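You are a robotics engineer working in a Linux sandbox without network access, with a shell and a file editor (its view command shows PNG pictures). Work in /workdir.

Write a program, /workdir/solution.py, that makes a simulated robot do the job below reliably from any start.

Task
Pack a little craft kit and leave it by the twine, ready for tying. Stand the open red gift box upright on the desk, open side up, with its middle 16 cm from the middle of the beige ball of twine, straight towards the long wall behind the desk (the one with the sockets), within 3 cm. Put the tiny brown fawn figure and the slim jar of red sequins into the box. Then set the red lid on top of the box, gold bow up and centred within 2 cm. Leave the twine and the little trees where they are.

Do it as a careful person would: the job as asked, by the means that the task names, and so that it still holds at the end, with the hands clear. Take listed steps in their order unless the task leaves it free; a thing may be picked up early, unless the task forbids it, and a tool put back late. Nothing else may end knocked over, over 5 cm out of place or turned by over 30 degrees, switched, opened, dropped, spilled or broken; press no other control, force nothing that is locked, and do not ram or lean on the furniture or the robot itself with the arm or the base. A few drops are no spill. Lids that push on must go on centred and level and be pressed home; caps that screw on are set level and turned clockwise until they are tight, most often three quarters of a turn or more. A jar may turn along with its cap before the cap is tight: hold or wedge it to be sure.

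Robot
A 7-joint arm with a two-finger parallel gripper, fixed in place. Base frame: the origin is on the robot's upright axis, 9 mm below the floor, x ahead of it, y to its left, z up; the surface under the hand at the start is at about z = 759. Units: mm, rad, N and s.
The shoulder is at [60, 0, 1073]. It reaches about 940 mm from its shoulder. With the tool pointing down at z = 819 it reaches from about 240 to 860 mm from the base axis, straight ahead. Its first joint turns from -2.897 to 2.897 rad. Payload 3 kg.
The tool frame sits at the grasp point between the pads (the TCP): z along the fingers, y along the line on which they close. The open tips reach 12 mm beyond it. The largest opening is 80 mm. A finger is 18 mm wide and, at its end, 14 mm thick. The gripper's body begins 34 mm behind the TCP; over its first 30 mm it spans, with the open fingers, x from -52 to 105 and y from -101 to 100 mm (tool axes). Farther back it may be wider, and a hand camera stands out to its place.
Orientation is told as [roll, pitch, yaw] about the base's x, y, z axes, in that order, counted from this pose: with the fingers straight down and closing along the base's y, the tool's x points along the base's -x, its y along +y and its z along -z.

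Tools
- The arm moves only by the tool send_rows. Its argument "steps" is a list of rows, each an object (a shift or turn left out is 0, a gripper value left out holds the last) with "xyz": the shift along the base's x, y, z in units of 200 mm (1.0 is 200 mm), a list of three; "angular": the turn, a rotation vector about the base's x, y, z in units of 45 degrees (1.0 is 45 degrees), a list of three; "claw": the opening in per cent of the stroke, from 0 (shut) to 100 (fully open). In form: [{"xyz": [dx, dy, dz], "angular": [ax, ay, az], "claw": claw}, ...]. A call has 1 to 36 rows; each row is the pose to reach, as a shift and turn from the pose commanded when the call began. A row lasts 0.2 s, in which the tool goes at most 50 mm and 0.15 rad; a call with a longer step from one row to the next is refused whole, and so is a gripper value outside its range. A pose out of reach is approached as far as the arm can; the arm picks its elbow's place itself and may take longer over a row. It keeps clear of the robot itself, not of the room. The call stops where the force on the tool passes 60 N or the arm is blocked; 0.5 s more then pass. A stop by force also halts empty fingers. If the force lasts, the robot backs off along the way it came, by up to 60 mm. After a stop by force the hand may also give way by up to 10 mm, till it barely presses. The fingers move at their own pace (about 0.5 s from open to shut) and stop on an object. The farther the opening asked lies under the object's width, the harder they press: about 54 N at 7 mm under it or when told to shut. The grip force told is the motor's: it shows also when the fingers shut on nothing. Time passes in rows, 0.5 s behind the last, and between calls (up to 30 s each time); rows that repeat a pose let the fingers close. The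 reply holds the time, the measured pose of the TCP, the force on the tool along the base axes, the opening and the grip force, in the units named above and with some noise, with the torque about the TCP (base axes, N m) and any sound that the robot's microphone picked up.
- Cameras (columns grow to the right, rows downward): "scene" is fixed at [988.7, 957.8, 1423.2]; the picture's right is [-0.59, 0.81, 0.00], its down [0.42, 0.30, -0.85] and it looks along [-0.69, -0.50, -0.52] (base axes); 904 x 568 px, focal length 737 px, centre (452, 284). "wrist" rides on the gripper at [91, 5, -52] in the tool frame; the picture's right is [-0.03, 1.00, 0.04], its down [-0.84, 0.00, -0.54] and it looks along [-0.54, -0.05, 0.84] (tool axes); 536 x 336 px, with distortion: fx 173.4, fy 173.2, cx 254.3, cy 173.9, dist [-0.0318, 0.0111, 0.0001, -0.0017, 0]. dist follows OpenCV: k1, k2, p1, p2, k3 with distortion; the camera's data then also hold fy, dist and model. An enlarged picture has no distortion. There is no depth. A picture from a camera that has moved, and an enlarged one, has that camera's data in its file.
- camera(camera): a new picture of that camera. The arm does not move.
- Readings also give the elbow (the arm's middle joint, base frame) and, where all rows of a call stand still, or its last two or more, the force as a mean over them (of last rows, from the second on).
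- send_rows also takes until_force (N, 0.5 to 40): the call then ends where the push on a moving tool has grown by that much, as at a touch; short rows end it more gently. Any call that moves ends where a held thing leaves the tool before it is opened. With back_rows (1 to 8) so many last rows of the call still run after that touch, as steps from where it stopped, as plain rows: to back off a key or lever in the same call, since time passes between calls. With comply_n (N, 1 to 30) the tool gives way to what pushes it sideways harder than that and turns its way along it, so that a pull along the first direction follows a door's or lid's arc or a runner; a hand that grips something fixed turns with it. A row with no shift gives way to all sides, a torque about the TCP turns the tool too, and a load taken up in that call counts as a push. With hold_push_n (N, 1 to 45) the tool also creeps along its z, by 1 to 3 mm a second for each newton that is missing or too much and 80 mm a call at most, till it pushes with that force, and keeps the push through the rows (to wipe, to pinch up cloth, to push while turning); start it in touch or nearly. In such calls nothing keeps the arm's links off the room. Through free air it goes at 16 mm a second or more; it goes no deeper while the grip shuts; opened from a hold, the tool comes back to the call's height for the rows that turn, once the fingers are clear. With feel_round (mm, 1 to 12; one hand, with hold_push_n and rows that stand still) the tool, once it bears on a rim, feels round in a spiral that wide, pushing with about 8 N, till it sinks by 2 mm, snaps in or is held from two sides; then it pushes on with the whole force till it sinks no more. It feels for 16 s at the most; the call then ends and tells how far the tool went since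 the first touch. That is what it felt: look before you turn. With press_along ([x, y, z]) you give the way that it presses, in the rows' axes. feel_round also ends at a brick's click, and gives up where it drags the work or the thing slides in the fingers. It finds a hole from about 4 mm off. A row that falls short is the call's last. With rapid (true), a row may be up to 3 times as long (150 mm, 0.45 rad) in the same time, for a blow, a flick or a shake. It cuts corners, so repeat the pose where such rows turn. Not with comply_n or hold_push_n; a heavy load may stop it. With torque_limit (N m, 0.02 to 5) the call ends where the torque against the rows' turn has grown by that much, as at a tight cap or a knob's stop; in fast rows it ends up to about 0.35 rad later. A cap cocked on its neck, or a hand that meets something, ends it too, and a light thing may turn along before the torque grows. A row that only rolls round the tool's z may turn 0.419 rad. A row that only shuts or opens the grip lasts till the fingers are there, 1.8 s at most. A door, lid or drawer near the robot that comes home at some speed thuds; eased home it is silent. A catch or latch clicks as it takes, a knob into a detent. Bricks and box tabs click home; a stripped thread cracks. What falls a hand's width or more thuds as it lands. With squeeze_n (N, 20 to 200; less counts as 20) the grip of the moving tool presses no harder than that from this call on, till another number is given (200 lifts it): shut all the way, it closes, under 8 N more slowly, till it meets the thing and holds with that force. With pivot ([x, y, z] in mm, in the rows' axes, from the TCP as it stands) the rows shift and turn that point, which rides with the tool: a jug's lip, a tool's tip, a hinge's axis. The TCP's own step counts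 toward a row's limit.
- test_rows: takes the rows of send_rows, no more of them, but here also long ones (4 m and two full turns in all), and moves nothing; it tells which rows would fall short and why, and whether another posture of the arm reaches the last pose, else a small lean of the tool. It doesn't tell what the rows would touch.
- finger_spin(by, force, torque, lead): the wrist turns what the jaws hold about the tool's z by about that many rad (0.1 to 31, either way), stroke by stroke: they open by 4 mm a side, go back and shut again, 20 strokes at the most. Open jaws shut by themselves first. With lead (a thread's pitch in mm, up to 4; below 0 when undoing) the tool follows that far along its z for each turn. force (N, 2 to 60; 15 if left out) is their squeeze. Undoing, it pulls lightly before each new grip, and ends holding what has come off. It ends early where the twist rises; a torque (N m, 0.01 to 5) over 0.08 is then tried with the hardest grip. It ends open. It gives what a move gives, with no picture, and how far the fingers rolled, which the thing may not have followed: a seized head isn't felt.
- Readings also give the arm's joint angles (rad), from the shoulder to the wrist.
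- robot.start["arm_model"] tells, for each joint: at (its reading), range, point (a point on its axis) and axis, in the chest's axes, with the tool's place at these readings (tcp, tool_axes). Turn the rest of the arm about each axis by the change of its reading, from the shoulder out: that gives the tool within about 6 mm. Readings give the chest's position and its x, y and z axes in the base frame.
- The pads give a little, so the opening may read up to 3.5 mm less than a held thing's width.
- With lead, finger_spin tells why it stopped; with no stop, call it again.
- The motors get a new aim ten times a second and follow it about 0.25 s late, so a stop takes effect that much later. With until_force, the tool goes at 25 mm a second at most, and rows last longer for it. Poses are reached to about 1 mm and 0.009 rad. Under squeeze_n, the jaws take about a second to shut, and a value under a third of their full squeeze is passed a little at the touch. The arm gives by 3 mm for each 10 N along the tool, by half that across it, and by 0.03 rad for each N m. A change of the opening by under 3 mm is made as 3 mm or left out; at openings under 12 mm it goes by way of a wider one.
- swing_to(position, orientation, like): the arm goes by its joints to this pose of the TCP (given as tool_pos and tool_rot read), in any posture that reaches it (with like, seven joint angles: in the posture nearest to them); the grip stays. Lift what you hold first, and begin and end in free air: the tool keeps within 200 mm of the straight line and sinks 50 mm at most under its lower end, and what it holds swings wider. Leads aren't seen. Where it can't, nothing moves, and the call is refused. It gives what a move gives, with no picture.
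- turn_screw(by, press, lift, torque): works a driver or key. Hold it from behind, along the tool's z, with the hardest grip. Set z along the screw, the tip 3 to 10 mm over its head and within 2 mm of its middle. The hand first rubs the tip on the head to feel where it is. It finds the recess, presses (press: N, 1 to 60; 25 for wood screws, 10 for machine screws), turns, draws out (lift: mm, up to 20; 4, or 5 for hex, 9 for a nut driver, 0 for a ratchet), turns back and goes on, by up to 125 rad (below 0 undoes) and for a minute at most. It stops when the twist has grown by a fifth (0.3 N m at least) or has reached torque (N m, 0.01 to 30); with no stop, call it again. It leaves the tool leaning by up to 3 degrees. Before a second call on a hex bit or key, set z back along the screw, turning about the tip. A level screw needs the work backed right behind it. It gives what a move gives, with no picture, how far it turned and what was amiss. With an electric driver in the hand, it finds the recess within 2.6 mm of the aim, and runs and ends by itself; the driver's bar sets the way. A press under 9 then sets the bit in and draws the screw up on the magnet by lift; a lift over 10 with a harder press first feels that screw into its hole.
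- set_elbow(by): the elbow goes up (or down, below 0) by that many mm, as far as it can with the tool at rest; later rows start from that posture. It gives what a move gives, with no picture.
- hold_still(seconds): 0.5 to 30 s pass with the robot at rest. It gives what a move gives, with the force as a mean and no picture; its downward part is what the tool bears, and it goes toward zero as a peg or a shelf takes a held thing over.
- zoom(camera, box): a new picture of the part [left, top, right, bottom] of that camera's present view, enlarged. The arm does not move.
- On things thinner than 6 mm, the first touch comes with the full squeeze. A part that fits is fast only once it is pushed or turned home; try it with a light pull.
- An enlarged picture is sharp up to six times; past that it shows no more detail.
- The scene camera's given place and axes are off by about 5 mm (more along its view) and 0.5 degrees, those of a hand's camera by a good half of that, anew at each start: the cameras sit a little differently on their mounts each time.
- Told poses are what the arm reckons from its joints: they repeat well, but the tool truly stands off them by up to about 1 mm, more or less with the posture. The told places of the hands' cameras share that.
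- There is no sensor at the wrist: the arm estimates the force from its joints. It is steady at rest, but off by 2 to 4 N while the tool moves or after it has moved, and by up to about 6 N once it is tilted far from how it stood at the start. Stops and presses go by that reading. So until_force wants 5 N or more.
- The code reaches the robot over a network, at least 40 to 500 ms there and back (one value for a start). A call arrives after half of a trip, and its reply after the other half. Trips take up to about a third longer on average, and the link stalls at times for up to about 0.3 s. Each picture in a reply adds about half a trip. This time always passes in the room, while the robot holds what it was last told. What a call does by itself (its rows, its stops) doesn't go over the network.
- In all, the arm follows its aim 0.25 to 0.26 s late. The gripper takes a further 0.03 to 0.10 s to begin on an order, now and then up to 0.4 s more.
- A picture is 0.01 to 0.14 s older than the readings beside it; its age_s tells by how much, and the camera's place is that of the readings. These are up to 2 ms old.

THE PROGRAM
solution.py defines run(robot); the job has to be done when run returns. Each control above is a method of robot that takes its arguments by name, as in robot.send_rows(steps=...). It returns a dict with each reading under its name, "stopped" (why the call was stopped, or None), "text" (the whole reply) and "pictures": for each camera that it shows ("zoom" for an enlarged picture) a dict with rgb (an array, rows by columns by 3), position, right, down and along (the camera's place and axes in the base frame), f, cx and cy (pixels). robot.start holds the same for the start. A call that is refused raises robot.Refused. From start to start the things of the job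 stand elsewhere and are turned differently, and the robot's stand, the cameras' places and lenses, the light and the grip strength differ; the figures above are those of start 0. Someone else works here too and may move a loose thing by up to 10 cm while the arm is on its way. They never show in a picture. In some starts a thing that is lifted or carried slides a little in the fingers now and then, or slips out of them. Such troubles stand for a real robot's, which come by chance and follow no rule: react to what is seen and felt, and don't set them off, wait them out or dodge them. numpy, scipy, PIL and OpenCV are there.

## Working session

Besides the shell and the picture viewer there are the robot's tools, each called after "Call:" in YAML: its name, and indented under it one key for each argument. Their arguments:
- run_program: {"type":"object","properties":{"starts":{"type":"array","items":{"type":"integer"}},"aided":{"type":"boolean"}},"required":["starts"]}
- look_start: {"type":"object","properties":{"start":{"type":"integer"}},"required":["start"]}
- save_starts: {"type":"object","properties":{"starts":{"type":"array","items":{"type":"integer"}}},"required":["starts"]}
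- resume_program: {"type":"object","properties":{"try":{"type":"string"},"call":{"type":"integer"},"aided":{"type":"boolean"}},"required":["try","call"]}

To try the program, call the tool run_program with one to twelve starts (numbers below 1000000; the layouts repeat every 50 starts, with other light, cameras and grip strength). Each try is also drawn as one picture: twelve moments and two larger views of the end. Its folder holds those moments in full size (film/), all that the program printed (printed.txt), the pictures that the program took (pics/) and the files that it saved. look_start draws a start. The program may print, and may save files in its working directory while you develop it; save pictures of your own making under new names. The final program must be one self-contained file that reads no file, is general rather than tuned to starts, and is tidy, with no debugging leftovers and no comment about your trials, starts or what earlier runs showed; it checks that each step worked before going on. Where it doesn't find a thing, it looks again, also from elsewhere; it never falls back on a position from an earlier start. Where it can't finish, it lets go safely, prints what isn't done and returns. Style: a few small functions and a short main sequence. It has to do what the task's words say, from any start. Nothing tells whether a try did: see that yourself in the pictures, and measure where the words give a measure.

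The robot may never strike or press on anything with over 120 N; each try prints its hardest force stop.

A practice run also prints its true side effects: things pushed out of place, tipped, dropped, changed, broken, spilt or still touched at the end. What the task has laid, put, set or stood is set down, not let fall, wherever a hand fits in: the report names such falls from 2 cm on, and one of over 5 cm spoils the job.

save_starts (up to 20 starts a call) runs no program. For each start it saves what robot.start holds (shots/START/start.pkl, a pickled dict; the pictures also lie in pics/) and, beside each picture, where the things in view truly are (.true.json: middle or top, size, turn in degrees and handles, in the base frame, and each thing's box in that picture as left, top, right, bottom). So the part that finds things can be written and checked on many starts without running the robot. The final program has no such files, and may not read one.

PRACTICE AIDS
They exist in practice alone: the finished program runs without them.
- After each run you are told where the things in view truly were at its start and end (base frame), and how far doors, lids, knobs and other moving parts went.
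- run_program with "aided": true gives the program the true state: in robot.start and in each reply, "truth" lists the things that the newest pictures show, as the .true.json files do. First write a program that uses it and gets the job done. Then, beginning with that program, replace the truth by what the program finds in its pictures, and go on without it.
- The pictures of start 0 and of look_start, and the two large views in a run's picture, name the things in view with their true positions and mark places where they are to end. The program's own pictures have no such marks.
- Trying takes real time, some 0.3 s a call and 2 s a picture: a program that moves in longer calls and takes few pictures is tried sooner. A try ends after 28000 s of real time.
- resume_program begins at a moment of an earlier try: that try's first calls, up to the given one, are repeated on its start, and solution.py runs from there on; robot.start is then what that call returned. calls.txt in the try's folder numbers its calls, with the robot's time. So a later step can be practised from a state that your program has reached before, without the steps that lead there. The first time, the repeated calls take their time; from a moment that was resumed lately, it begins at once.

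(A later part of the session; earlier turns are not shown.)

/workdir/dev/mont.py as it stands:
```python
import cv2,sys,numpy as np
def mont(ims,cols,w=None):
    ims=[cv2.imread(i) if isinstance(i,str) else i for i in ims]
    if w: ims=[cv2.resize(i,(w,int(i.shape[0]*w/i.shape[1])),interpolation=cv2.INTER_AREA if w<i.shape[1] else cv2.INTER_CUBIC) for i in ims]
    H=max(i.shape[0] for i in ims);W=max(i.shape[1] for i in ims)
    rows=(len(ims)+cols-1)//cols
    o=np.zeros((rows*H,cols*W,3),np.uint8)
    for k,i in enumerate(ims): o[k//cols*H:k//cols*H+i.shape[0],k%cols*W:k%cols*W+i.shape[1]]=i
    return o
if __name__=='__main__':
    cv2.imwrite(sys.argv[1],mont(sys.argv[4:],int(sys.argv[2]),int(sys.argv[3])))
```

```bash
cd /workdir/dev && cat p5_arm.py p6_job.py tail.py build.py
```

```text
# ---------------------------------------------------------------- the arm

class Arm:
    """The robot and its last readings."""

    def __init__(self, robot):
        self.robot, self.mount = robot, np.zeros(6)
        self.taken_from = None    # while it holds a thing, the pose in which it took it
        self.note(robot.start)
        self.lens = View(robot.start["pictures"]["wrist"])
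        self.eye, self.sight = (self.lens.eye - self.place) @ self.axes, self.lens.axes @ self.axes

    def note(self, reply):
        self.place, self.width = np.array(reply["tool_pos"], float), reply["gripper_width"]
        self.axes = Rotation.from_euler("xyz", reply["tool_rot"]).as_matrix() @ FINGERS_DOWN
        self.elbow_is_up = abs(reply["joint angles"][2]) < 0.7
        slipped = "left the tool" in (reply["stopped"] or "") and reply["grasp_force"] < 5
        if self.taken_from and (slipped or self.width < 1):
            self.taken_from = None
            raise Setback("a thing slipped out of the fingers")
        return reply["stopped"]

    def twist_to(self, axes):
        return Rotation.from_matrix(axes @ self.axes.T).as_rotvec()

    def follow(self, places, axes, step, **options):
        """Goes straight from place to place, turning on the last stretch."""
        rows = []
        for start, end in zip([self.place, *places], places):
            twist = self.twist_to(axes) if axes is not None and end is places[-1] else np.zeros(3)
            count = min(int(max(np.linalg.norm(end - start) / step, np.linalg.norm(twist) / 0.1)) + 1, 36 - len(rows))
            rows += [dict(xyz=((start + share * (end - start) - self.place) / 200).tolist(),
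                          angular=(share * twist / (np.pi / 4)).tolist()) for share in np.arange(1, count + 1) / count]
        return self.note(self.robot.send_rows(steps=rows, **options))

    def move(self, place, axes=None, step=22, via=()):
        """Goes to a pose through free air."""
        if self.follow([*via, place], axes, step) or np.linalg.norm(place - self.place) > 25:
            raise Setback("the arm did not get where it should")

    def feel(self, place, axes=None, step=5):
        """Goes slowly towards a pose until something is touched; tells how far short it stopped."""
        self.follow([place], axes, step, until_force=6)
        log("  feel", bool(_CALLS[-1][2]["stopped"]), (self.place - place).round(1))
        return np.linalg.norm(place - self.place)

    def swing(self, place, axes):
        """Goes to a pose by the joints, if it can with the elbow up and the wrist unwound."""
        pose = dict(position=place.tolist(), orientation=Rotation.from_matrix(axes @ FINGERS_DOWN).as_euler("xyz").tolist())
        try:
            reply = self.robot.swing_to(**pose, like=np.array(posture(place, axes)[0]).tolist())
        except self.robot.Refused:
            log("swing refused")
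            reply = self.robot.swing_to(**pose)
        if self.note(reply):
            raise Setback("the arm was stopped on its way")

    def grip(self, width, squeeze=20):
        """Opens or shuts the fingers; tells their opening after that."""
        self.note(self.robot.send_rows(steps=[dict(claw=float(width / 0.8))] * 2, squeeze_n=squeeze))
        log("  grip", width, self.width)
        return self.width

    def take(self, name, squeeze=20):
        """Shuts the fingers on a thing and checks its width."""
        least, most = GRIP_WIDTHS[name]
        if not least < self.grip(0, squeeze) < most:
            raise Setback(f"the fingers missed the {name}")
        self.taken_from = self.place, self.axes

    def shed(self, opening):
        """Lets go of a thing, and shuts the fingers again to feel that it does not cling to one."""
        self.taken_from = None
        for _ in range(4):
            self.grip(opening)
            if self.grip(0) < 1:
                break

    def view(self, target=None, half=None):
        """The hand camera's whole view, or the part within `half` of a target."""
        size = np.array(self.lens.open.shape[::-1])
        middle = margin = size / 2
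        if target is not None:
            local = self.sight @ ((target - self.place) @ self.axes - self.eye)
            margin = size * min(half * self.lens.f / max(local[2], 1) / size[1], 0.5)
            middle = np.clip(self.lens.centre + self.lens.f * local[:2] / max(local[2], 1), margin, size - margin)
        box = np.r_[middle - margin, middle + margin].astype(int).tolist()
        view = View(self.robot.zoom(camera="wrist", box=box)["pictures"]["zoom"])
        view.correct(self.mount)
        for block in hand_blocks(self.width)[:7]:
            view.hide(self.place + block.reshape(-1, 3) @ self.axes.T)
        return view


# ---------------------------------------------------------------- looking round

class Bench:
    """The arm at the desk, and what has been seen there."""

    LOOKOUTS = [(30, 420), (200, 420), (370, 300), (260, 95), (150, 70), (30, 70), (30, 245), (200, 245)]
    FARTHER = [(30, 630), (30, 840), (200, 840), (200, 630), (390, 840), (390, 660), (390, 480)]

    def __init__(self, robot):
        self.arm = Arm(robot)
        self.desk = self.box = self.lid = self.twine = None
        self.packed, self.underway = {}, {}    # by name, the poses in which things are let go in the box
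        self.covered = np.array(False)

    def survey(self):
        """Finds the desk and measures how the hand camera sits."""
        scene = View(self.arm.robot.camera(camera="scene")["pictures"]["scene"])
        rays = scene.ray(np.argwhere(scene.red > np.percentile(scene.red, 99))[:, ::-1])
        red = np.median(scene.eye + rays * (ROUGH_DESK_Z + 30 - scene.eye[2]) / rays[:, 2:], 0) - 30 * UP
        self.arm.grip(80)
        views = self.overview(azimuth(red) + np.array([-0.6, -0.15, 0.3, 0.75]))
        self.desk = Desk(views, red)
        middle = self.desk.place(150, 350, 340)
        self.arm.swing(middle, hand_axes(azimuth(middle) + QUARTER))
        views.append(self.arm.view())
        self.first_views = self.close_views = self.scan(self.LOOKOUTS)
        self.arm.mount = find_mount(views + self.close_views)
        self.wide_views = views
        self.refit_desk(red)
        self.arm.mount[2] += self.desk.z - self.touch_desk()
        self.refit_desk(red)

    def refit_desk(self, inside):
        for view in self.wide_views + self.close_views:
            view.correct(self.arm.mount)
        self.desk = Desk(self.wide_views + self.close_views, inside)
        log("mount", self.arm.mount.round(3).tolist(), "desk", self.desk.z.round(1), np.degrees(self.desk.yaw).round(1))

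    def bare_spot(self, views):
        """The middle of the widest bare patch of the desk within easy reach."""
        floor = grid(self.desk.place(250, self.desk.depth / 2), 480, 5)
        inland = 5 * ndimage.distance_transform_edt(self.desk.holds(floor))
        bare = blend(views, [view.plain() & (view.warm > 0.05) for view in views], floor) > 0.55
        handy = (inland > 45) & (np.abs(apart(floor, SHOULDER) - 560) < 200)
        log("bare", (ndimage.distance_transform_edt(bare | (inland < 25)) * handy).max() * 5)
        return floor[peak(ndimage.distance_transform_edt(bare | (inland < 25)) * handy)]

    def touch_desk(self):
        """The desk's height, felt with the finger tips."""
        spot = self.bare_spot(self.wide_views)
        log("touch at", self.desk.local(spot).round())
        self.travel(spot + 200 * UP, hand_axes(azimuth(spot)))
        self.arm.grip(20)
        self.arm.move(spot + 90 * UP)
        short = self.arm.feel(spot - 4 * UP, step=4)
        height = self.arm.place[2] - 12
        let_go(self, 20)
        if not 4 < short < 28:
            raise Setback("the desk was not felt where it was seen")
        return height

    def overview(self, azimuths):
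        views = []
        for yaw in azimuths:
            self.travel(at_height(SHOULDER + 400 * heading(yaw), ROUGH_DESK_Z + 460), hand_axes(yaw))
            views.append(self.arm.view())
        return views

    def open_azimuths(self):
        return azimuth(self.desk.place(250, 0.65 * self.desk.depth)) + np.array([-0.45, 0, 0.45])

    def in_the_open(self, place):
        """The nearest place where the hand can turn freely."""
        return place + np.maximum([-np.inf, 230, 230] - self.desk.local(place), 0) @ self.desk.axes

    def travel(self, place, axes):
        """Goes to a pose above the things on the desk; large turns and changes of posture are made well off the wall."""
        arm = self.arm
        if self.desk is None:
            return arm.swing(place, axes)
        if np.linalg.norm(arm.twist_to(axes)) < 0.6 and arm.elbow_is_up:
            arm.move(place, axes)
        if np.linalg.norm(arm.twist_to(axes)) > 0.1 or not arm.elbow_is_up:
            arm.move(self.in_the_open(arm.place))
            arm.swing(self.in_the_open(place), axes)
            arm.move(place, axes)

    def look_down(self, place):
        """Brings the camera over a place; for one far off or by the wall, the hand is turned round and leant out."""
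        yaw, eye = azimuth(place), at_height(in_range(place, 310, 900), self.desk.z + 260)
        if apart(eye, SHOULDER) > 650 or self.desk.local(eye)[1] < 150:
            axes = hand_axes(yaw + 2.9, 0.55 * heading(yaw))
        else:
            axes, eye = hand_axes(yaw), eye - 50 * heading(yaw)
        self.travel(eye - axes @ self.arm.eye, axes)

    def scan(self, lookouts):
        views = []
        for lookout in lookouts:
            self.look_down(self.desk.place(*lookout))
            views += [self.arm.view(), self.arm.view(self.desk.place(*lookout), 125)]
        return views

    def inspect(self, place, half):
        """Enlarged views of a place; near the wall, from the nearest lookout and halfway to the next two."""
        if self.desk.local(place)[1] > 280:
            return self.face(place, half)
        views, stands = [], sorted((self.desk.place(*at) for at in self.LOOKOUTS), key=lambda stand: apart(stand, place))
        for stand in stands[2::-1]:
            self.look_down((stand + stands[0]) / 2)
            views.append(self.arm.view(place, half))
        return views

    def check_box(self):
        """Counts a thing that was on its way as packed if something coloured has come onto the box's pale floor."""
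        middle = at_height(self.box.top, self.desk.z + BOX_FLOOR)
        floor = grid(middle, BOX_HALF - 7, 1, self.desk.yaw + wrap(self.box.yaw - self.desk.yaw, QUARTER))
        covered = []
        for side in (25, -25):
            self.look_down(middle + side * heading(azimuth(middle) + QUARTER))
            view = self.arm.view(middle, 110)
            rust = view.sample(view.rust, floor)
            covered.append(rust > np.percentile(rust, 40) + 0.1)
        log("gain", (covered & ~self.covered).sum((1, 2)))
        if (covered & ~self.covered).sum((1, 2)).max() > 25:
            self.packed.update(self.underway)
        self.covered, self.underway = ndimage.maximum_filter(covered, (1, 9, 9)), {}

    def box_is_in_place(self):
        """Whether a glance from where the hand is shows much of the box's rim where it was."""
        view, box = self.arm.view(self.box.top, 100), self.box
        _, falls = edge_rays(view, -view.rust.clip(0, 0.3), *square_outline([*box.top, box.yaw, box.half], view.eye), 7)
        log("rim", (falls > 0.04).sum(1))
        return np.sum(falls > 0.04) > 42

    def face(self, place, half):
        """Two views of a place in the open, from the left and from the right."""
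        views = []
        for side in (60, -60):
            stand = in_range(place, 340, 760) + side * heading(azimuth(place) + QUARTER)
            self.travel(at_height(stand, self.desk.z + 250), hand_axes(azimuth(place)))
            views.append(self.arm.view(place, half))
        return views

    def find(self, last, spot, measure):
        """Measures a thing where it was last seen; if it is not there, looks over the desk for it."""
        try:
            return measure(spot(self.wide_views, self.desk) if last is None else last)
        except Setback as e:
            log("refind", e)
            return measure(spot(self.overview(self.open_azimuths()), self.desk))

    def find_box(self):
        self.box = self.find(self.box, spot_box, lambda box: fit_box(self.face(box.top, 115), box))
        log("box", self.box.top.round(1), np.degrees(self.box.yaw).round(1))
        return self.box

    def find_lid(self):
        self.lid = self.find(self.lid, spot_lid, lambda lid: fit_lid(self.face(lid.top, 130), lid))
        log("lid", self.lid.top.round(1), np.degrees(self.lid.yaw).round(1))
        return self.lid

    def find_goal(self):
        """Where the top of the box belongs."""
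        desk = self.desk
        self.twine = self.find(self.twine, lambda views, _: spot_twine(views, desk, desk.place(300, desk.depth / 2), 480, 2.5),
                               lambda twine: spot_twine(self.face(twine, 70), desk, twine, 40, 1))
        log("twine", self.twine.round(1))
        return at_height(self.twine + TWINE_TO_BOX * desk.to_wall, desk.z + BOX_HEIGHT)

    def examine(self, spot, rough, thing):
        """Measures a likely spot from close by. It counts for more if the first scan did not show it."""
        def patch(step):
            return grid(at_height(thing.middle, self.desk.z), 25 + thing.length / 2, step)

        before, _ = spot(self.first_views, patch(2), apart(patch(2), thing.middle) < 10)
        views = self.inspect(at_height(thing.middle, (thing.middle[2] + self.desk.z) / 2), 30 + thing.length)
        contrast, thing = spot(views, patch(0.7), apart(patch(0.7), thing.middle) < 20)
        log("cand %.2f was %.2f close %.2f" % (rough, before, contrast), self.desk.local(thing.middle).round(), np.degrees(thing.yaw).round(), thing.length)
        return contrast + 0.15 * (before < 0.4 * rough), thing

    def find_small(self, spot, name):
        """Scans for the jar or the fawn, first by the wall, then farther out."""
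        desk, found, self.close_views = self.desk, [], []
        floor = grid(desk.place(300, desk.depth / 2), desk.depth / 2 + 8, 2, desk.yaw)
        for lookouts in (self.LOOKOUTS, self.FARTHER):
            self.close_views += self.scan(lookouts)
            allowed = np.any([apart(floor, desk.place(*lookout)) < 165 for lookout in lookouts], 0)
            allowed &= desk.holds(floor - 5 * desk.to_wall) & (apart(floor, self.box.top) > 60)
            for _ in range(5):
                rough, thing = spot(self.close_views, floor, allowed)
                allowed &= apart(floor, thing.middle) > 40
                found.append(self.examine(spot, rough, thing))
                if found[-1][0] > 0.47:
                    return found[-1][1]
        if strongest(found)[0] < 0.39:
            raise Setback(f"the {name} was not found")
        return strongest(found)[1]

    def known_heights(self, floor):
        """The heights of the box's walls, the twine and the packed things on a grid of the desk."""
        across = np.abs((floor - self.box.top) @ turn(self.box.yaw * UP))[..., :2].max(-1) - self.box.half
        heights = [BOX_HEIGHT * (np.abs(across - 1) < 2.5), 78 * (apart(floor, self.twine) < 42)]
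        heights += [(place[2] + 9 - self.desk.z) * (apart(floor, place) < 24) for place, *_ in self.packed.values()]
        return np.max(heights, 0)

    def room_round(self, thing):
        floor = grid(at_height(thing.middle, self.desk.z), 200, CELL)
        heights = carve_heights(self.wide_views + self.close_views, self.desk, floor)
        heights[apart(floor, thing.middle) < thing.length / 2 + 7] = 0
        return Room(self.desk, floor, np.maximum(heights, self.known_heights(floor)))


# ---------------------------------------------------------------- the steps

def carry_box(bench, box, goal):
    """Takes the box by a wall, carries it low past the twine and sets it down square to the desk."""
    arm, desk = bench.arm, bench.desk
    twist = wrap(desk.yaw - box.yaw, QUARTER)
    normal = max(heading(box.yaw + QUARTER * np.arange(4)),
                 key=lambda normal: min(apart(box.top + 85 * normal, bench.twine), 90) - normal @ heading(azimuth(box.top)))
    yaw = handy_yaw(yaw_of(normal) + QUARTER, box.top, np.pi)
    wall = (box.half + 1) * normal - 22 * UP
    bench.travel(box.top + wall + 60 * UP, hand_axes(yaw))
    arm.grip(26)
    if arm.feel(box.top + wall) > 8:
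        raise Setback("the fingers did not pass the box's wall")
    arm.take("box", 25)
    abreast = box.top + (goal - box.top) @ desk.to_wall * desk.to_wall
    lift = 40 if (box.top - bench.twine) @ desk.to_wall > 0 and desk.local(box.top)[1] > desk.local(goal)[1] - 20 else 95
    for middle, turned in ((box.top, 0), (abreast, 0), (goal, twist)):
        arm.move(middle + turn(turned * UP) @ wall + lift * UP, hand_axes(yaw + turned))
    arm.feel(arm.place - (lift + 5) * UP)
    bench.box = Square(goal, box.yaw + twist, box.half)
    let_go(bench, 20)


def let_go(bench, opening):
    """Opens the fingers and rises clear of everything."""
    arm = bench.arm
    arm.taken_from = None
    arm.grip(opening)
    arm.move(at_height(arm.place, max(bench.desk.z + 180, arm.place[2])))
    arm.grip(80)


def place_box(bench):
    """Sees to it that the box stands at its place, and tells that place."""
    goal = bench.find_goal()
    if apart(bench.find_box().top, goal) > 12:
        carry_box(bench, bench.box, goal)
        if apart(bench.find_box().top, goal) > 12:
            raise Setback("the box is not at its place")
    return goal


def lower_hand(bench, place, axes, opening=None):
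    """Comes in from the open and feels straight down to a pose among the things; tells how far short it stopped."""
    arm, above = bench.arm, place + 135 * UP
    bench.travel(bench.in_the_open(above), axes)
    if opening:
        arm.grip(opening)
    arm.move(above + 20 * UP - 25 * bench.desk.to_wall)
    arm.feel(above, axes)
    arm.feel(place + 20 * UP, axes)
    return arm.feel(place, axes)


def take(bench, name, grasp):
    """Grips the jar or the fawn; for a thing that lies flat, the finger tips go right down to the desk."""
    if lower_hand(bench, grasp.place, grasp.axes, grasp.opening) > 5:
        raise Setback(f"the hand met something on its way to the {name}")
    if np.min(grasp.place[2] + hand_balls(grasp.opening)[:, :3] @ grasp.axes[2]) < bench.desk.z + 2.5:
        bench.arm.feel(grasp.place - 4 * UP, grasp.axes, 1)
    bench.arm.take(name)


def stow(bench, name, release):
    """Brings the thing in the hand down into the box, lets it go and looks that it is there."""
    arm = bench.arm
    bench.travel(release.place + 125 * UP, release.axes)
    if not bench.box_is_in_place():
        raise Setback("the box has been moved")
    if arm.feel(release.place, release.axes) > 25:
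        raise Setback(f"the {name} did not go into the box")
    bench.underway = {name: release._replace(place=arm.place)}
    if name == "fawn":
        arm.shed(release.opening)
    let_go(bench, release.opening)
    bench.check_box()
    if name not in bench.packed:
        raise Setback(f"the {name} is not to be seen in the box")


def pack(bench, name, thing, room, grasp):
    if grasp.gap < -4:
        raise Setback(f"the hand has no room to take the {name}")
    floor = grid(at_height(bench.box.top, bench.desk.z), 200, CELL)
    release = plan_release(floor, bench.known_heights(floor), bench.box, thing, grasp)
    *via, out = plan_lift(room, grasp, release.place)
    take(bench, name, grasp)
    bench.underway = {name: release}
    bench.arm.move(out, via=via)
    stow(bench, name, release)


def pack_jar(bench):
    place_box(bench)
    if "jar" not in bench.packed:
        jar = bench.find_small(spot_jar, "jar")
        room = bench.room_round(jar)
        pack(bench, "jar", jar, room, plan_grasp(room, jar, JAR_OPENING, 150))


def rake(bench, room, fawn):
    """Borrows the jar from the box to push the fawn a little way towards where the hand can take it."""
    arm, grasp = bench.arm, bench.packed["jar"]
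    foot = (at_height(grasp.place, bench.desk.z + BOX_FLOOR) - grasp.place) @ grasp.axes
    first, last, axes = plan_stroke(room, fawn, roomy_spot(room, fawn, FAWN_OPENING), foot, UP @ grasp.axes)
    take(bench, "jar", grasp)
    bench.underway, bench.covered = {"jar": bench.packed.pop("jar")}, np.array(False)
    arm.move(grasp.place + 130 * UP)
    if lower_hand(bench, first - 5 * UP, axes) < 12:
        arm.move(arm.place + 1.5 * UP)
        arm.feel(at_height(last, arm.place[2]), axes, 4)
    back = arm.place + 5 * unit(first - last) + 5 * UP
    arm.move(back + 130 * UP, via=[back])
    stow(bench, "jar", grasp)


def pack_fawn(bench):
    pack_jar(bench)
    for strokes_left in range(STROKES, -1, -1):
        if "fawn" in bench.packed:
            break
        fawn = bench.find_small(spot_fawn, "fawn")
        room = bench.room_round(fawn)
        grasp = plan_grasp(room, fawn, FAWN_OPENING, 12)
        if grasp.gap < 1 and strokes_left:
            rake(bench, room, fawn)
        else:
            pack(bench, "fawn", fawn, room, grasp)


def grip_knot(bench, top, axes):
    """Feels down onto the bow in the middle of the lid's top and grips its knot."""
    arm, knot = bench.arm, top + 10 * axes[:, 2] * [1, 1, 0]
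    bench.travel(at_height(knot, bench.desk.z + 190), axes)
    arm.grip(40)
    if not 2 < arm.feel(knot + 2 * UP, axes) < 19:
        raise Setback("the fingers missed the lid")
    arm.move(arm.place + 2 * UP)
    arm.take("lid", 30)


def lay_lid_flat(bench, lid):
    """Takes a lid that has come to lie askew and lays it on the bare desk."""
    arm, spot = bench.arm, bench.bare_spot(bench.overview(bench.open_azimuths()))
    yaw = handy_yaw(lid.yaw + BOW_TURN, lid.top, np.pi)
    grip_knot(bench, lid.top + 20 * np.cross(lid.tilt, UP), turn(lid.tilt) @ hand_axes(yaw))
    arm.move(at_height(arm.place, bench.desk.z + 190))
    bench.travel(spot + 190 * UP, hand_axes(yaw))
    arm.feel(spot + 30 * UP)
    bench.lid = lid._replace(top=spot + LID_HEIGHT * UP)
    let_go(bench, 40)


def fetch_lid(bench, lid, box):
    """Brings the lid round the twine; tells the middle of its mouth in the tool frame and the axes that square it."""
    arm, top = bench.arm, at_height(lid.top, bench.desk.z + LID_HEIGHT)
    floor = grid(at_height(top, bench.desk.z), 200, CELL)
    axes, twist = plan_lid(Room(bench.desk, floor, bench.known_heights(floor)), lid, box)
    grip_knot(bench, top, axes)
    hang = turn(twist * UP) @ (arm.place - top)
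    arm.move(arm.place + 130 * UP)
    bench.travel(at_height(bench.twine - 125 * bench.desk.axes[0], arm.place[2]), turn(twist * UP) @ axes)
    held = fit_held_lid(arm.view(), Square(arm.place - hang, lid.yaw + twist, LID_HALF))
    log("held", (held.top - arm.place + hang).round(1), np.degrees(held.yaw - lid.yaw - twist).round(1), np.round(held.half, 1))
    mouth = (at_height(held.top, arm.place[2] - hang[2] - LID_HEIGHT) - arm.place) @ arm.axes
    return mouth, turn(wrap(box.yaw - held.yaw, QUARTER) * UP) @ arm.axes


def seat_lid(bench, box, mouth, level):
    """Hooks one corner of the tilted lid over the box, nudges the box into it, levels the lid and presses it home."""
    arm = bench.arm
    corner = min(heading(box.yaw + QUARTER * np.arange(0.5, 4)), key=lambda way: way @ bench.desk.axes[:2].sum(0))
    bench.travel(box.top + 8 * corner + 33 * UP - level @ mouth, level)
    for aside, height, tilt in ((8, 25, 0.17), (8, 5, 0.17), (-6, 5, 0.17), (-9, -3, 0), (-9, -36, 0)):
        axes = turn(tilt * np.cross(UP, corner)) @ level
        short = arm.feel(box.top + aside * corner + height * UP - axes @ mouth, axes, 3)
    if not 3 < short < 16:
        raise Setback("the lid did not go on")


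def close_box(bench):
    lid = bench.find_lid()
    if not lies_level(lid, bench.desk.z + LID_HEIGHT):
        lay_lid_flat(bench, lid)
    goal = place_box(bench)
    seat_lid(bench, bench.box, *fetch_lid(bench, bench.find_lid(), bench.box))
    bench.lid = lid._replace(top=bench.box.top)
    let_go(bench, 40)
    lid = bench.find_lid()
    log("closed", (lid.top - goal).round(1))
    if not lies_level(lid, goal[2] + 2) or apart(lid.top, goal) > 25:
        raise Setback("the lid does not sit on the box at its place")


def recover(bench):
    """Puts back what the hand still holds and brings the hand up."""
    arm = bench.arm
    if arm.taken_from:
        place, axes = arm.taken_from
        arm.move(at_height(arm.place, max(arm.place[2], place[2] + 140)), step=15)
        bench.travel(place + 140 * UP, axes)
        arm.feel(place, axes)
    if bench.desk:
        let_go(bench, min(arm.width + 14, 80))
    if bench.underway:
        bench.check_box()


STEPS = [("look over the desk", Bench.survey), ("stand the box by the twine", place_box),
         ("put the jar into the box", pack_jar), ("put the fawn into the box", pack_fawn),
         ("set the lid on the box", close_box)]


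def attempt(bench, step):
    """Does a step; after a setback, frees the hand and tries anew. Tells whether it worked."""
    for tried in range(TRIES):
        try:
            if tried:
                recover(bench)
            step(bench)
            return True
        except (Setback, bench.arm.robot.Refused) as setback:
            print(f"Setback: {setback}.")
    return False


def run(robot):
    bench = Bench(robot)
    for index, (_, step) in enumerate(STEPS):
        if not attempt(bench, step):
            attempt(bench, recover)
            print("Not done: " + "; ".join(name for name, _ in STEPS[index:]) + ".")
            return
    print("The kit is packed.")

import pickle, traceback, builtins
_LOG, _CALLS = [], []
def log(*a): _LOG.append(f"[{len(_CALLS)}] " + " ".join(map(str, a)))
def print(*a): log(*a); builtins.print(*a)
class _Rec:
    def __init__(s, r): s.r = r; s.start = r.start; s.Refused = r.Refused
    def __getattr__(s, n):
        def f(**k):
            if len(_CALLS) > 1500: raise RuntimeError("too many calls")
            try: o = getattr(s.r, n)(**k)
            except s.Refused as e:
                _CALLS.append((n, k, str(e))); raise
            _CALLS.append((n, k, o)); return o
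        return f
_run = run
def run(robot):
    try: _run(_Rec(robot))
    except Exception: log(traceback.format_exc()); print(traceback.format_exc()[-120:])
    import resource, time; log("rss", resource.getrusage(0).ru_maxrss // 1024, "cpu", round(time.process_time()))
    open("log.txt", "w").write("\n".join(_LOG) + "\n")
    pickle.dump((robot.start, _CALLS), open("log.pkl", "wb"))
import glob,sys,re
src=''.join(open(f).read() for f in sorted(glob.glob('/workdir/dev/p[0-9]_*.py')))
if 'final' in sys.argv:
    src=''.join(l for l in src.splitlines(True) if not re.match(r'\s*(log\(|\w+\.dbg =)',l))
else:
    for a in sys.argv[1:]: src+='\n'+open(a).read()
    src+=open('/workdir/dev/tail.py').read()
open('/workdir/solution.py','w').write(src)
```

```bash
cd /workdir/dev && python3 res.py 032; for s in 15 14 18 7; do echo == $s; ./lg.sh 032_start$s | cut -c1-3500; done; cat lg.sh calls.py pics.py res.py ed.py
```

```text
start11 grips 3.0 27.9 6.1 0.0 17.6 17.6 | gaps 12.2/6 12.5/1 | rim [79, 106] gain [432, 80] cands 2 refind 1 held [-0.7 0.6 1.6] -1.0 68.7 closed [ 7.5 -3. 5.6]
start12 grips 2.9 27.2 5.8 0.0 17.6 | gaps 12.4/6 7.1/2 | rim [83, 99] gain [152, 70] cands 2 refind 0 held [-0.9 -0.8 1.2] -1.3 68.3 closed [ 6.9 -6.5 4.2]
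start14 grips 3.0 27.7 0.0 0.7 27.7 27.4 7.9 0.0 17.8 | gaps 12.5/7 7.9/2 2.5/10 -12.5/10 -3.5/15 -2.5/10 4.3/11 | rim [57, 59, 70, 108] gain [188, 236, 221, 95] cands 25 refind 0 held [-0.8 0.2 2.7] -0.8 68.8 closed [ 9.8 -1.8 5.5]
start15 grips 3.0 27.6 | gaps 12.7/6 5.6/4 3.5/1 5.6/1 3.5/0 -3.5/1 -2.5/3 7.1/2 | rim [] gain [0] cands 26 refind 0 held  
start16 grips 2.9 27.3 6.1 0.0 17.7 | gaps 11.7/7 12.2/1 | rim [62, 104] gain [436, 89] cands 2 refind 0 held [-0.8 -0.3 1. ] -0.2 68.1 closed [ 8. -6.8 3.7]
start17 grips 3.0 27.4 5.3 0.0 17.9 17.9 | gaps 11.8/6 12.1/2 | rim [84, 120] gain [203, 63] cands 2 refind 1 held [-2.5 0.6 0.8] -0.7 67.8 closed [ 7.6 -6.8 3.7]
start18 grips 3.1 27.8 6.0 0.0 0.0 17.7 17.7 | gaps 13.7/6 3.5/6 | rim [94, 114] gain [348, 68] cands 2 refind 0 held [-0.1 1.3 2.1] -1.3 68.3 closed [ 9.8 -11.1 5.2]
start19 grips 3.1 27.7 6.2 0.0 17.6 | gaps 12.5/6 14.6/1 | rim [103, 118] gain [213, 108] cands 2 refind 0 held [-1.4 -1.3 1.4] -0.6 68.8 closed [ 8.5 -0.3 5.6]
start7 grips 3.0 27.7 17.5 0.0 17.5 | gaps 12.4/6 3.5/4 | rim [78, 105] gain [627, 90] cands 2 refind 0 held [-0.4 -0.6 0.6] -0.8 68.6 closed [ 7.1 -1.9 4.3]
start9 grips 2.9 27.4 6.2 0.0 17.5 | gaps 12.3/6 10.3/2 | rim [101, 117] gain [292, 87] cands 2 refind 0 held [ 0. -0.2 2.3] -0.9 68.7 closed [ 5.4 -6.2 6.1]
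== 15
[44] bare 221.4158982548453;[50] feel True [ 0.6 0.1 19.6];[67] grip 0 3.0;[71] feel True [0.7 0.5 6.7];[124] cand 0.46 was 0.46 close 0.92 [305. 81. 75.] 0.0 29.0;[124] grasp gap 12.7 mid [-1. -0. 6.] lean 29 roll -0.00 along 0.98;[124] release rise [0.7] z [ 0.34 0.34 -0.88] [-33. 6. -25.];[124] lift 25;[133] grip 0 27.6;[134] Setback: a thing slipped out of the fingers.;[143] gain [0 0];[189] cand 0.36 was 0.00 close 0.16 [298. 209. 14.] 29.0 60;[195] cand 0.33 was 0.25 close 0.08 [360. 162. 14.] 132.0 60;[201] cand 0.33 was 0.00 close 0.19 [409. 414. 75.] 0.0 29.0;[205] cand 0.24 was -0.00 close 0.22 [417. 407. 75.] 0.0 29.0;[209] cand 0.14 was -0.00 close 0.04 [492. 401. 75.] 0.0 29.0;[238] cand 0.31 was 0.32 close 0.31 [279. 821. 14.] 149.0 60;[242] cand 0.29 was 0.01 close 0.25 [288. 857. 14.] 155.0 60;[246] cand 0.27 was 0.00 close 0.18 [325. 920. 14.] 40.0 60;[250] cand 0.26 was 0.01 close 0.14 [407. 531. 14.] 23.0 60;[254] cand 0.25 was 0.00 close 0.21 [408. 410. 75.] 0.0 29.0;[254] grasp gap 5.6 mid [ 0. -0. 4.] lean 7 roll 0.05 along 0.15;[254] release rise [51.3] z [ 0.07 0.03 -1. ] [-10. -4. -35.];[254] lift 45;[261] feel True [ 1. 0.8 20.4];[262] feel True [ 1. 0.7 40.3];[262] Setback: the hand met something on its way to the jar.;[311] cand 0.35 was 0.00 close 0.29 [312. 212. 14.] 0.0 60;[317] cand 0.33 was 0.24 close 0.08 [360. 162. 14.] 132.0 60;[323] cand 0.32 was 0.00 close 0.19 [409. 414. 75.] 0.0 29.0;[327] cand 0.23 was -0.00 close 0.19 [419. 406. 75.] 0.0 29.0;[331] cand 0.14 was -0.00 close 0.04 [492. 401. 75.] 0.0 29.0;[360] cand 0.31 was 0.32 close 0.31 [283. 820. 14.] 149.0 60;[364] cand 0.29 was 0.00 close 0.26 [318. 908. 14.] 166.0 60;[368] cand 0.27 was 0.17 close 0.26 [287. 844. 14.] 155.0 60;[372] cand 0.26 was 0.01 close 0.15 [407.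 529. 14.] 17.0 60;[376] cand 0.25 was 0.38 close 0.24 [387. 761. 14.] 46.0 60;[376] grasp gap 3.5 mid [-4. -0. 1.] lean 6 roll 0.04 along 0.44;[376] release rise [52.9] z [ 0.03 0.02 -1. ] [-10. -6. -34.];[376] lift 45;[383] feel True [-0.2 0.1 13.8];[384] feel True [-0.4 0.4 33.8];[384] Setback: the hand met something on its way to the jar.;[433] cand 0.36 was 0.00 close 0.39 [288. 220. 14.] 29.0 60;[433] grasp gap 5.6 mid [ 0. -0. 1.] lean 4 roll -0.01 along 0.97;[433] release rise [53.5] z [-0.01 0.06 -1. ] [ -9. -8. -33.];[433] lift 25;[440] feel True [1. 1. 7.2];[441] feel True [ 0.5 1.3 27.2];[441] Setback: the hand met something on its way to the jar.;[490] cand 0.40 was 0.00 close 0.39 [288. 221. 14.] 29.0 60;[490] grasp gap 3.5 mid [ 0. -0. 0.] lean 1 roll -0.00 along 0.91;[490] release rise [54.2] z [-0.01 0.05 -1. ] [ -9. -9. -33.];[490] lift 45;[497] feel True [0.1 0.6 7.2];[498] feel True [ 0.2 0.4 27.1];[498] Setback: the hand met something on its way to the jar.;[547] cand 0.42 was 0.00 close 0.40 [288. 221. 14.] 29.0 60;[547] grasp gap -3.5 mid [-0. -0. 1.] lean 11 roll -0.00 along 0.02;[547] release rise [53.7] z [ 0.04 0.04 -1. ] [ -9. -2. -32.];[547] lift 70;[555] feel True [-0.1 0.3 10.8];[555] Setback: the hand met something on its way to the jar.;[604] cand 0.39 was 0.00 close 0.40 [289. 219. 14.] 29.0 60;[604] grasp gap -2.5 mid [0. 0. 3.] lean 5 roll 0.01 along 0.30;[604] release rise [51.2] z [ 0.03 0.04 -1. ] [-10. -3. -36.];[604] lift 45;[612] feel True [ 0.2 -0.2 8.8];[612] Setback: the hand met something on its way to the jar.;[661] cand 0.49 was 0.00 close 0.50 [289. 220. 14.] 29.0 60;[661] grasp gap 7.1 mid [-0. 0. 2.] lean 5 roll 0.00 along 0.9
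== 14
[44] bare 129.0348790056394;[50] feel True [-0.4 -0. 18.4];[67] grip 0 3.0;[71] feel True [-0.3 0.3 8.8];[124] cand 0.61 was 0.59 close 0.90 [291. 88. 75.] 0.0 29.0;[124] grasp gap 12.5 mid [-0. -0. 7.] lean 19 roll -0.04 along 1.00;[124] release rise [0.] z [ 0.16 0.28 -0.95] [ 38. 10. -26.];[124] lift 25;[131] grip 0 27.7;[136] rim [30 17 0 10];[137] feel True [-0.5 -0.4 6.1];[144] gain [188 181];[190] cand 0.38 was 0.32 close 0.56 [358. 96. 25.] 160.0 21.0;[190] grasp gap 7.9 mid [-1. -0. 2.] lean 38 roll -0.01 along 0.98;[190] release rise [41.4] z [ 0. 0. -1.] [ 0. 0. -35.];[190] lift 25;[197] grip 0 0.0;[197] Setback: the fingers missed the fawn.;[246] cand 0.29 was 0.31 close 0.49 [355. 104. 4.] 143.0 21.0;[246] grasp gap 2.5 mid [-7. 1. 10.] lean 34 roll -0.00 along 0.94;[246] release rise [53.8] z [ 0. 0. -1.] [ -6. 4. -44.];[246] lift 25;[253] feel True [-0.7 0.3 3.9];[254] grip 0 0.7;[254] Setback: the fingers missed the fawn.;[303] cand 0.21 was 0.31 close 0.44 [366. 86. 4.] 97.0 21.0;[309] cand 0.08 was 0.07 close 0.02 [391. 144. 4.] 52.0 21.0;[315] cand 0.08 was 0.00 close 0.00 [468. 439. 15.] 155.0 21.0;[323] cand 0.07 was 0.01 close 0.05 [369. 168. 15.] 57.0 21.0;[329] cand 0.05 was 0.00 close 0.00 [390. 444. 4.] 23.0 21.0;[360] cand 0.11 was 0.14 close 0.08 [414. 677. 4.] 155.0 21.0;[364] cand 0.09 was 0.07 close 0.07 [433. 623. 25.] 166.0 21.0;[368] cand 0.08 was 0.00 close 0.10 [265. 875. 4.] 155.0 21.0;[372] cand 0.06 was 0.00 close 0.00 [479. 645. 4.] 0.0 21.0;[376] cand 0.06 was 0.00 close 0.34 [466. 651. 4.] 17.0 21.0;[376] grasp gap -12.5 mid [ 2. -0. 10.] lean 19 roll 0.00 along 0.94;[376] roomy [577. 690. 4.] [10.9];[376] stroke [-4.600e+00 3.000e-02 -3.700e-01 -1.500e-01 3.387e+01 6.000e+01] [-5.] [-9. 0. 0.3] tilt 3.0 to [504. 698. 4.];[376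] Setback: there is no room to push the fawn.;[423] cand 0.23 was 0.31 close 0.45 [366. 87. 4.] 97.0 21.0;[429] cand 0.08 was 0.00 close 0.00 [473. 443. 4.] 109.0 21.0;[433] cand 0.07 was 0.00 close 0.00 [406. 445. 4.] 40.0 21.0;[437] cand 0.07 was 0.00 close 0.01 [386. 444. 15.] 46.0 21.0;[445] cand 0.06 was 0.06 close 0.00 [406. 138. 4.] 63.0 21.0;[478] cand 0.08 was 0.14 close 0.04 [415. 688. 15.] 160.0 21.0;[482] cand 0.06 was 0.00 close 0.08 [282. 873. 15.] 160.0 21.0;[486] cand 0.06 was 0.00 close 0.01 [448. 632. 25.] 6.0 21.0;[490] cand 0.05 was 0.00 close 0.00 [545. 675. 4.] 6.0 21.0;[494] cand 0.05 was 0.00 close 0.00 [504. 624. 4.] 11.0 21.0;[494] grasp gap -3.5 mid [ 1. -1. 15.] lean 43 roll -0.01 along 0.19;[494] roomy [313. 112. 4.] [9.];[494] stroke [-1.75 0.12 0.69 -1.96 34. 59.24] [41.8] [7.1 0. 0. ] tilt 21.0 to [312. 112. 4.];[503] grip 0 27.7;[514] rim [30 18 0 11];[522] gain [233 236];[560] cand 0.25 was 0.00 close 0.48 [335. 119. 4.] 178.0 21.0;[560] grasp gap -2.5 mid [ 3. -0. 10.] lean 24 roll -0.00 along 0.86;[560] roomy [323. 107. 4.] [8.3];[560] stroke [-1.490e+00 1.000e-02 4.100e-01 3.860e+00 3.400e+01 2.007e+01] [39.6] [6.3 0. 0. ] tilt 7.0 to [315. 119. 4.];[567] grip 0 27.4;[582] rim [30 19 10 11];[583] feel True [ 0.2 0. -0.2];[590] gain [221 214];[628] cand 0.26 was 0.00 close 0.51 [318. 122. 4.] 74.0 21.0;[628] grasp gap 4.3 mid [ 1. 1. 11.] lean 18 roll -0.00 along 0.35;[628] release rise [52.8] z [-0. -0. -1.] [ 1. -1. -45.];[628] lift 45;[637] feel True [0.1 0.4 4.5];[638] grip 0 7.9;[641] rim [23 25 30 30];[644] grip 0 0.0;[653] gain [95 90];[659] lidfit 0.85 [551.44, 240.88, 779.38, 0.93, -0.07, 0.04];[659] lid [551.4 240.9 779.4] 53.2;
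== 18
[44] bare 219.14607000811128;[50] feel True [ 0.4 -0.1 19.2];[67] grip 0 3.1;[71] feel True [-0.1 0.3 7.6];[124] cand 0.57 was 0.57 close 0.84 [293. 97. 75.] 0.0 29.0;[124] grasp gap 13.7 mid [-0. -0. 6.] lean 20 roll 0.00 along 0.92;[124] release rise [0.] z [-0.03 0.34 -0.94] [ 6. -36. -26.];[124] lift 25;[133] grip 0 27.8;[136] rim [30 4 30 30];[137] feel True [0.3 0.9 6. ];[146] gain [348 108];[190] cand 0.43 was 0.42 close 0.64 [157. 37. 15.] 80.0 21.0;[190] grasp gap 3.5 mid [-0. -0. 6.] lean 17 roll -0.22 along 0.53;[190] release rise [46.8] z [-0. 0. -1.] [ 1. -0. -39.];[199] feel True [-0.5 -0.3 4.1];[200] grip 0 6.0;[203] rim [30 24 30 30];[206] grip 0 0.0;[215] gain [68 60];[219] lidfit 0.85 [454.81, -70.13, 780.67, -0.39, 0.07, 0.03];[219] lid [454.8 -70.1 780.7] -22.6;[233] lidfit 0.85 [454.76, -70.16, 780.76, -0.4, 0.07, 0.04];[233] lid [454.8 -70.2 780.8] -22.7;[233] lid plan 14.3 [ 0. 0. -1.] 0.47;[236] feel True [ 0.2 -0.1 10.5];[238] grip 0 0.0;[238] Setback: the fingers missed the lid.;[245] lidfit 0.82 [514.98, -59.71, 780.79, -3.54, 0.07, 0.03];[245] lid [515. -59.7 780.8] -202.7;[257] lidfit 0.85 [514.93, -59.38, 780.6, 2.73, 0.07, 0.03];[257] lid [514.9 -59.4 780.6] 156.7;[257] lid plan 14.3 [ 0. 0. -1.] 0.48;[260] feel True [-0. 0.1 10. ];[262] grip 0 17.7;[265] held [-3.8 1. -0.5] -0.8 65.6;[270] feel True [-4.9 4.2 5.8];[271] feel True [-1.1 1.8 16.9];[271] Setback: the lid did not go on.;[274] feel True [ 0.9 0.8 11.7];[281] lidfit 0.85 [515.1, -57.49, 780.37, -3.45, 0.07, 0.04];[281] lid [515.1 -57.5 780.4] -197.8;[293] lidfit 0.85 [514.93, -57.62, 779.85, 2.83, 0.07, 0.04];[293] lid [514.9 -57.6 779.8] 162.2;[293] lid plan 14.4 [ 0. 0. -1.] 0.39;[296] feel True [ 0.3 0.4 10.1];[298] grip 0 17.7;[301] held [-0.1 1.3 2.1] -1.3 68.3;[307]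 feel True [-0.1 0.3 8.4];[314] lidfit 0.83 [652.4, 259.68, 852.51, 3.25, 0.02, 0.05];[314] lid [652.4 259.7 852.5] 186.0;[314] closed [ 9.8 -11.1 5.2];[314] The kit is packed.;[314] rss 311 cpu 51;
== 7
[44] bare 93.40770846134703;[50] feel True [-0.2 0.2 18.3];[67] grip 0 3.0;[71] feel True [-0.4 0.2 6.1];[124] cand 0.48 was 0.50 close 0.88 [316. 108. 75.] 0.0 29.0;[124] grasp gap 12.4 mid [-0. 0. 6.] lean 14 roll 0.00 along 0.97;[124] release rise [0.] z [-0.12 0.21 -0.97] [ 9. 38. -25.];[124] lift 25;[133] grip 0 27.7;[136] rim [30 13 27 8];[137] feel True [ 0.4 -0.8 5.9];[146] gain [453 627];[190] cand 0.19 was 0.24 close 0.57 [250. 26. 15.] 29.0 21.0;[190] grasp gap 3.5 mid [-3. -0. 4.] lean 22 roll 0.01 along 0.95;[190] release rise [49.2] z [-0. 0. -1.] [ 1. 0. -36.];[199] grip 0 17.5;[202] rim [30 15 30 30];[205] grip 0 0.0;[214] gain [87 90];[218] lidfit 0.85 [536.74, 216.91, 785.34, -0.21, 0.06, 0.01];[218] lid [536.7 216.9 785.3] -12.3;[230] lidfit 0.84 [536.61, 216.66, 785.54, -3.36, 0.05, 0.03];[230] lid [536.6 216.7 785.5] -192.4;[230] lid plan 13.9 [ 0. 0. -1.] 0.99;[233] feel True [ 0.3 -0.8 9.9];[235] grip 0 17.5;[240] held [-0.4 -0.6 0.6] -0.8 68.6;[246] feel True [0.5 0.5 8.8];[253] lidfit 0.85 [442.66, 530.79, 858.13, 0.79, -0.01, 0.04];[253] lid [442.7 530.8 858.1] 45.5;[253] closed [ 7.1 -1.9 4.3];[253] The kit is packed.;[253] rss 306 cpu 34;
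#!/bin/bash
# log without routine lines
grep -v -E '^\[[0-9]+\]   (feel False|grip [1-9])|mount|touch at|twine|\] box ' /workdir/runs/$1/log.txt | sed 's/  */ /g' | tr '\n' ';' | fold -w 4000; echo
import pickle,sys,glob,numpy as np
d=glob.glob(f'/workdir/runs/{sys.argv[1]}')[0]
st,C=pickle.load(open(d+'/log.pkl','rb'))
a,b=(int(sys.argv[2]),int(sys.argv[3])) if len(sys.argv)>2 else (0,9999)
for i,(n,k,o) in enumerate(C,1):
    if not a<=i<=b or n=='zoom': continue
    if isinstance(o,str): print(i,n,o); continue
    print(i,n[:5],len(k.get('steps',[])),(np.array(k['steps'][-1].get('xyz',0))*200).round() if 'steps' in k else '',o.get('tool_pos'),'w',o.get('gripper_width'),'F',o.get('wrist_force'),'q',np.round(o.get('joint angles',0),1).tolist(),(o.get('stopped') or '')[:50])
import pickle,sys,glob,numpy as np,cv2
from mont import mont
ims=[]
for a in sys.argv[2:]:
    if 'start' in a: st,C=pickle.load(open(glob.glob(f'/workdir/runs/{a}')[0]+'/log.pkl','rb')); continue
    lo,hi=(list(map(int,a.split('-')))*2)[:2] if '-' in a else (int(a),int(a))
    for i in range(lo,hi+1):
        n,k,o=C[i-1]
        if n in('zoom','camera'):
            im=np.ascontiguousarray(list(o['pictures'].values())[0]['rgb'][...,::-1]); cv2.putText(im,str(i),(5,20),0,.6,(255,0,0),2); ims.append(im)
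cv2.imwrite('/tmp/a.png',mont(ims,int(sys.argv[1]),min(536,1600//int(sys.argv[1]))))
import sys,re,glob
for d in sorted(glob.glob(f'/workdir/runs/{sys.argv[1]}*')):
    t=open(d+'/log.txt').read(); f=lambda p:re.findall(p,t)
    print(d.split('_')[-1],'grips',' '.join(f(r'grip 0 (\S+)')),'| gaps',' '.join(a+'/'+b for a,b in f(r'grasp gap (\S+) mid \[.* (\d+)\.\]')),'| rim',[sum(map(int,r.split())) for r in f(r'rim \[(.*)\]')],'gain',[max(map(int,r.split())) for r in f(r'gain \[(.*)\]')],'cands',len(f('cand')),'refind',len(f('refind')),'held',' '.join(f(r'held (.*)')[-1].split()) if f('held ') else '',' '.join(''.join(f(r'closed.*')).split()))
def sub(f,*pairs):
    s=open('/workdir/dev/'+f).read()
    for a,b in zip(pairs[::2],pairs[1::2]):
        assert s.count(a)==1,(s.count(a),a)
        s=s.replace(a,b)
    open('/workdir/dev/'+f,'w').write(s)
def cut(f,start,end,new):
    s=open('/workdir/dev/'+f).read(); i=s.index(start); j=s.index(end,i+1) if end else len(s)
    open('/workdir/dev/'+f,'w').write(s[:i]+new+s[j:])
```

```bash
cd /workdir/dev && ls /workdir/runs | tail -15; ls /workdir/runs/032_start15 /workdir/runs/032_start15/film; cat replay.py; df -h /workdir | tail -1
```

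```text
030_start2
030_start3
031_start16
031_start17
031_start3
032_start11
032_start12
032_start14
032_start15
032_start16
032_start17
032_start18
032_start19
032_start7
032_start9
/workdir/runs/032_start15:
calls.txt
film
film.png
log.pkl
log.txt
pics
printed.txt
solution.py

/workdir/runs/032_start15/film:
00_0s.png
01_32s.png
02_73s.png
03_116s.png
04_167s.png
05_243s.png
06_341s.png
07_472s.png
08_653s.png
09_766s.png
10_897s.png
11_1032s.png
from harness import *
class Stop(BaseException): pass
class Replay:
    class Refused(Exception): pass
    def __init__(s,name,stop):
        s.start,s.C=pickle.load(open(glob.glob(f'/workdir/runs/{name}')[0]+'/log.pkl','rb')); s.i=0; s.stop=stop
def getlog(name): return pickle.load(open(glob.glob(f'/workdir/runs/{name}')[0]+'/log.pkl','rb'))
def getmount(name):
    import re
    return np.array(eval(re.findall(r'mount (\[.*?\])',open(glob.glob(f'/workdir/runs/{name}')[0]+'/log.txt').read())[-1]))
def getviews(name,idx):
    st,C=getlog(name); m=getmount(name); out=[]
    for i,(n,k,o) in enumerate(C,1):
        if isinstance(o,str): continue
        if 'tool_pos' in o: p=np.array(o['tool_pos']); R=Rotation.from_euler('xyz',o['tool_rot']).as_matrix()@FINGERS_DOWN; w=o['gripper_width']
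        if n=='zoom' and i in idx:
            v=View(o['pictures']['zoom']); v.correct(m); v.p,v.R,v.i=p,R,i
            for b in hand_blocks(w)[:7]: v.hide(p+b.reshape(-1,3)@R.T)
            out.append(v)
    return out
def draw(v,P,k=2,col=(0,255,0),im=None):
    if im is None: im=cv2.resize((v.rgb[...,::-1]*(.5+.5*v.open[...,None])).astype(np.uint8),None,fx=k,fy=k,interpolation=cv2.INTER_CUBIC)
    for u in v.pixel(P.reshape(-1,3)): cv2.circle(im,tuple(((u+.5)*k).astype(int).tolist()),1,col,-1)
    return im

def scene(name,s,last):
    """desk, views (wide + latest scan before call `last`) of a recorded run"""
    st,C=getlog(name); L,T=load(s%50); d=true_desk(T)
    z=[i for i,c in enumerate(C,1) if c[0]=='zoom' and i<=last]
    return d,T,getviews(name,z[:5]+z[-19:-3]),getviews(name,z[-3:])
def hmap(H,k=3): return cv2.resize(cv2.applyColorMap((H*2).clip(0,255).astype(np.uint8),cv2.COLORMAP_TURBO),None,fx=k,fy=k,interpolation=0)
/dev/vda        252G  8.2G   73G  11% /
```

```bash
cd /workdir/dev && python3 calls.py 032_start15 128 140; tail -30 /workdir/runs/032_start15/printed.txt | cut -c1-1500; python3 pics.py 4 032_start15 144-189
```

```text
128 send_ 2 0 [183.9, 780.9, 971.6] w 45.0 F [1.3, 1.6, 0.9] q [1.3, 0.7, 0.2, 1.5, 0.2, 0.5, -0.6] 
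129 send_ 6 [-86.  84.   5.] [97.2, 865.2, 976.9] w 45.0 F [1.6, 2.5, 1.4] q [1.4, 1.0, 0.1, 1.0, 0.1, 0.7, -0.3] 
130 send_ 7 [-18.  17. -20.] [80.3, 882.8, 956.6] w 45.0 F [0.4, 0.7, 0.5] q [1.5, 1.1, 0.1, 0.8, 0.1, 0.8, -0.3] 
131 send_ 23 [  -1.   -0. -115.] [79.4, 882.7, 841.6] w 45.0 F [0.9, 0.2, 1.7] q [1.5, 1.3, 0.1, 0.7, 0.1, 0.6, -0.3] 
132 send_ 4 [  0.  -0. -20.] [79.6, 882.5, 821.7] w 45.0 F [2.1, 1.7, -0.4] q [1.5, 1.4, 0.1, 0.6, 0.0, 0.7, -0.3] 
133 send_ 2 0 [79.5, 882.5, 822.0] w 27.6 F [2.3, 1.9, -1.0] q [1.5, 1.4, 0.1, 0.6, 0.0, 0.7, -0.3] 
134 send_ 15 [ 216. -112.  130.] [196.3, 821.2, 904.1] w 2.2 F [2.0, 0.6, -0.1] q [1.2, 0.9, 0.2, 1.3, 0.1, 0.5, -0.5] stopped in row 10: the held thing left the tool; t
135 send_ 2 0 [196.2, 820.5, 904.2] w 16.0 F [1.8, 0.1, -0.6] q [1.2, 0.9, 0.2, 1.3, 0.1, 0.5, -0.5] 
136 send_ 1 [ 0.  0. 17.] [196.8, 821.4, 921.2] w 16.0 F [0.9, 0.6, 0.6] q [1.2, 0.9, 0.2, 1.3, 0.1, 0.5, -0.5] 
137 send_ 2 0 [196.6, 821.4, 921.2] w 80.0 F [1.0, 0.6, 0.5] q [1.2, 0.9, 0.2, 1.3, 0.1, 0.5, -0.5] 
138 send_ 3 [ 14. -14.  50.] [209.1, 807.4, 971.2] w 80.0 F [-0.6, -0.8, -1.0] q [1.2, 0.8, 0.2, 1.3, 0.1, 0.6, -0.5] 
139 swing 0  [395.0, 705.1, 971.5] w 80.0 F [2.6, 0.8, -1.0] q [1.1, 0.6, -0.0, 1.6, -0.0, 0.3, -2.8] 
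140 send_ 3 [  0.   0. -56.] [395.4, 706.3, 915.8] w 80.0 F [0.7, 1.0, -0.9] q [1.1, 0.7, -0.0, 1.6, -0.0, 0.2, -2.8] 
Setback: a thing slipped out of the fingers.
Setback: the hand met something on its way to the jar.
Setback: the hand met something on its way to the jar.
Setback: the hand met something on its way to the jar.
Setback: the hand met something on its way to the jar.
Setback: the hand met something on its way to the jar.
Setback: the hand met something on its way to the jar.
Setback: the hand met something on its way to the jar.
Not done: put the jar into the box; put the fawn into the box; set the lid on the box.
```

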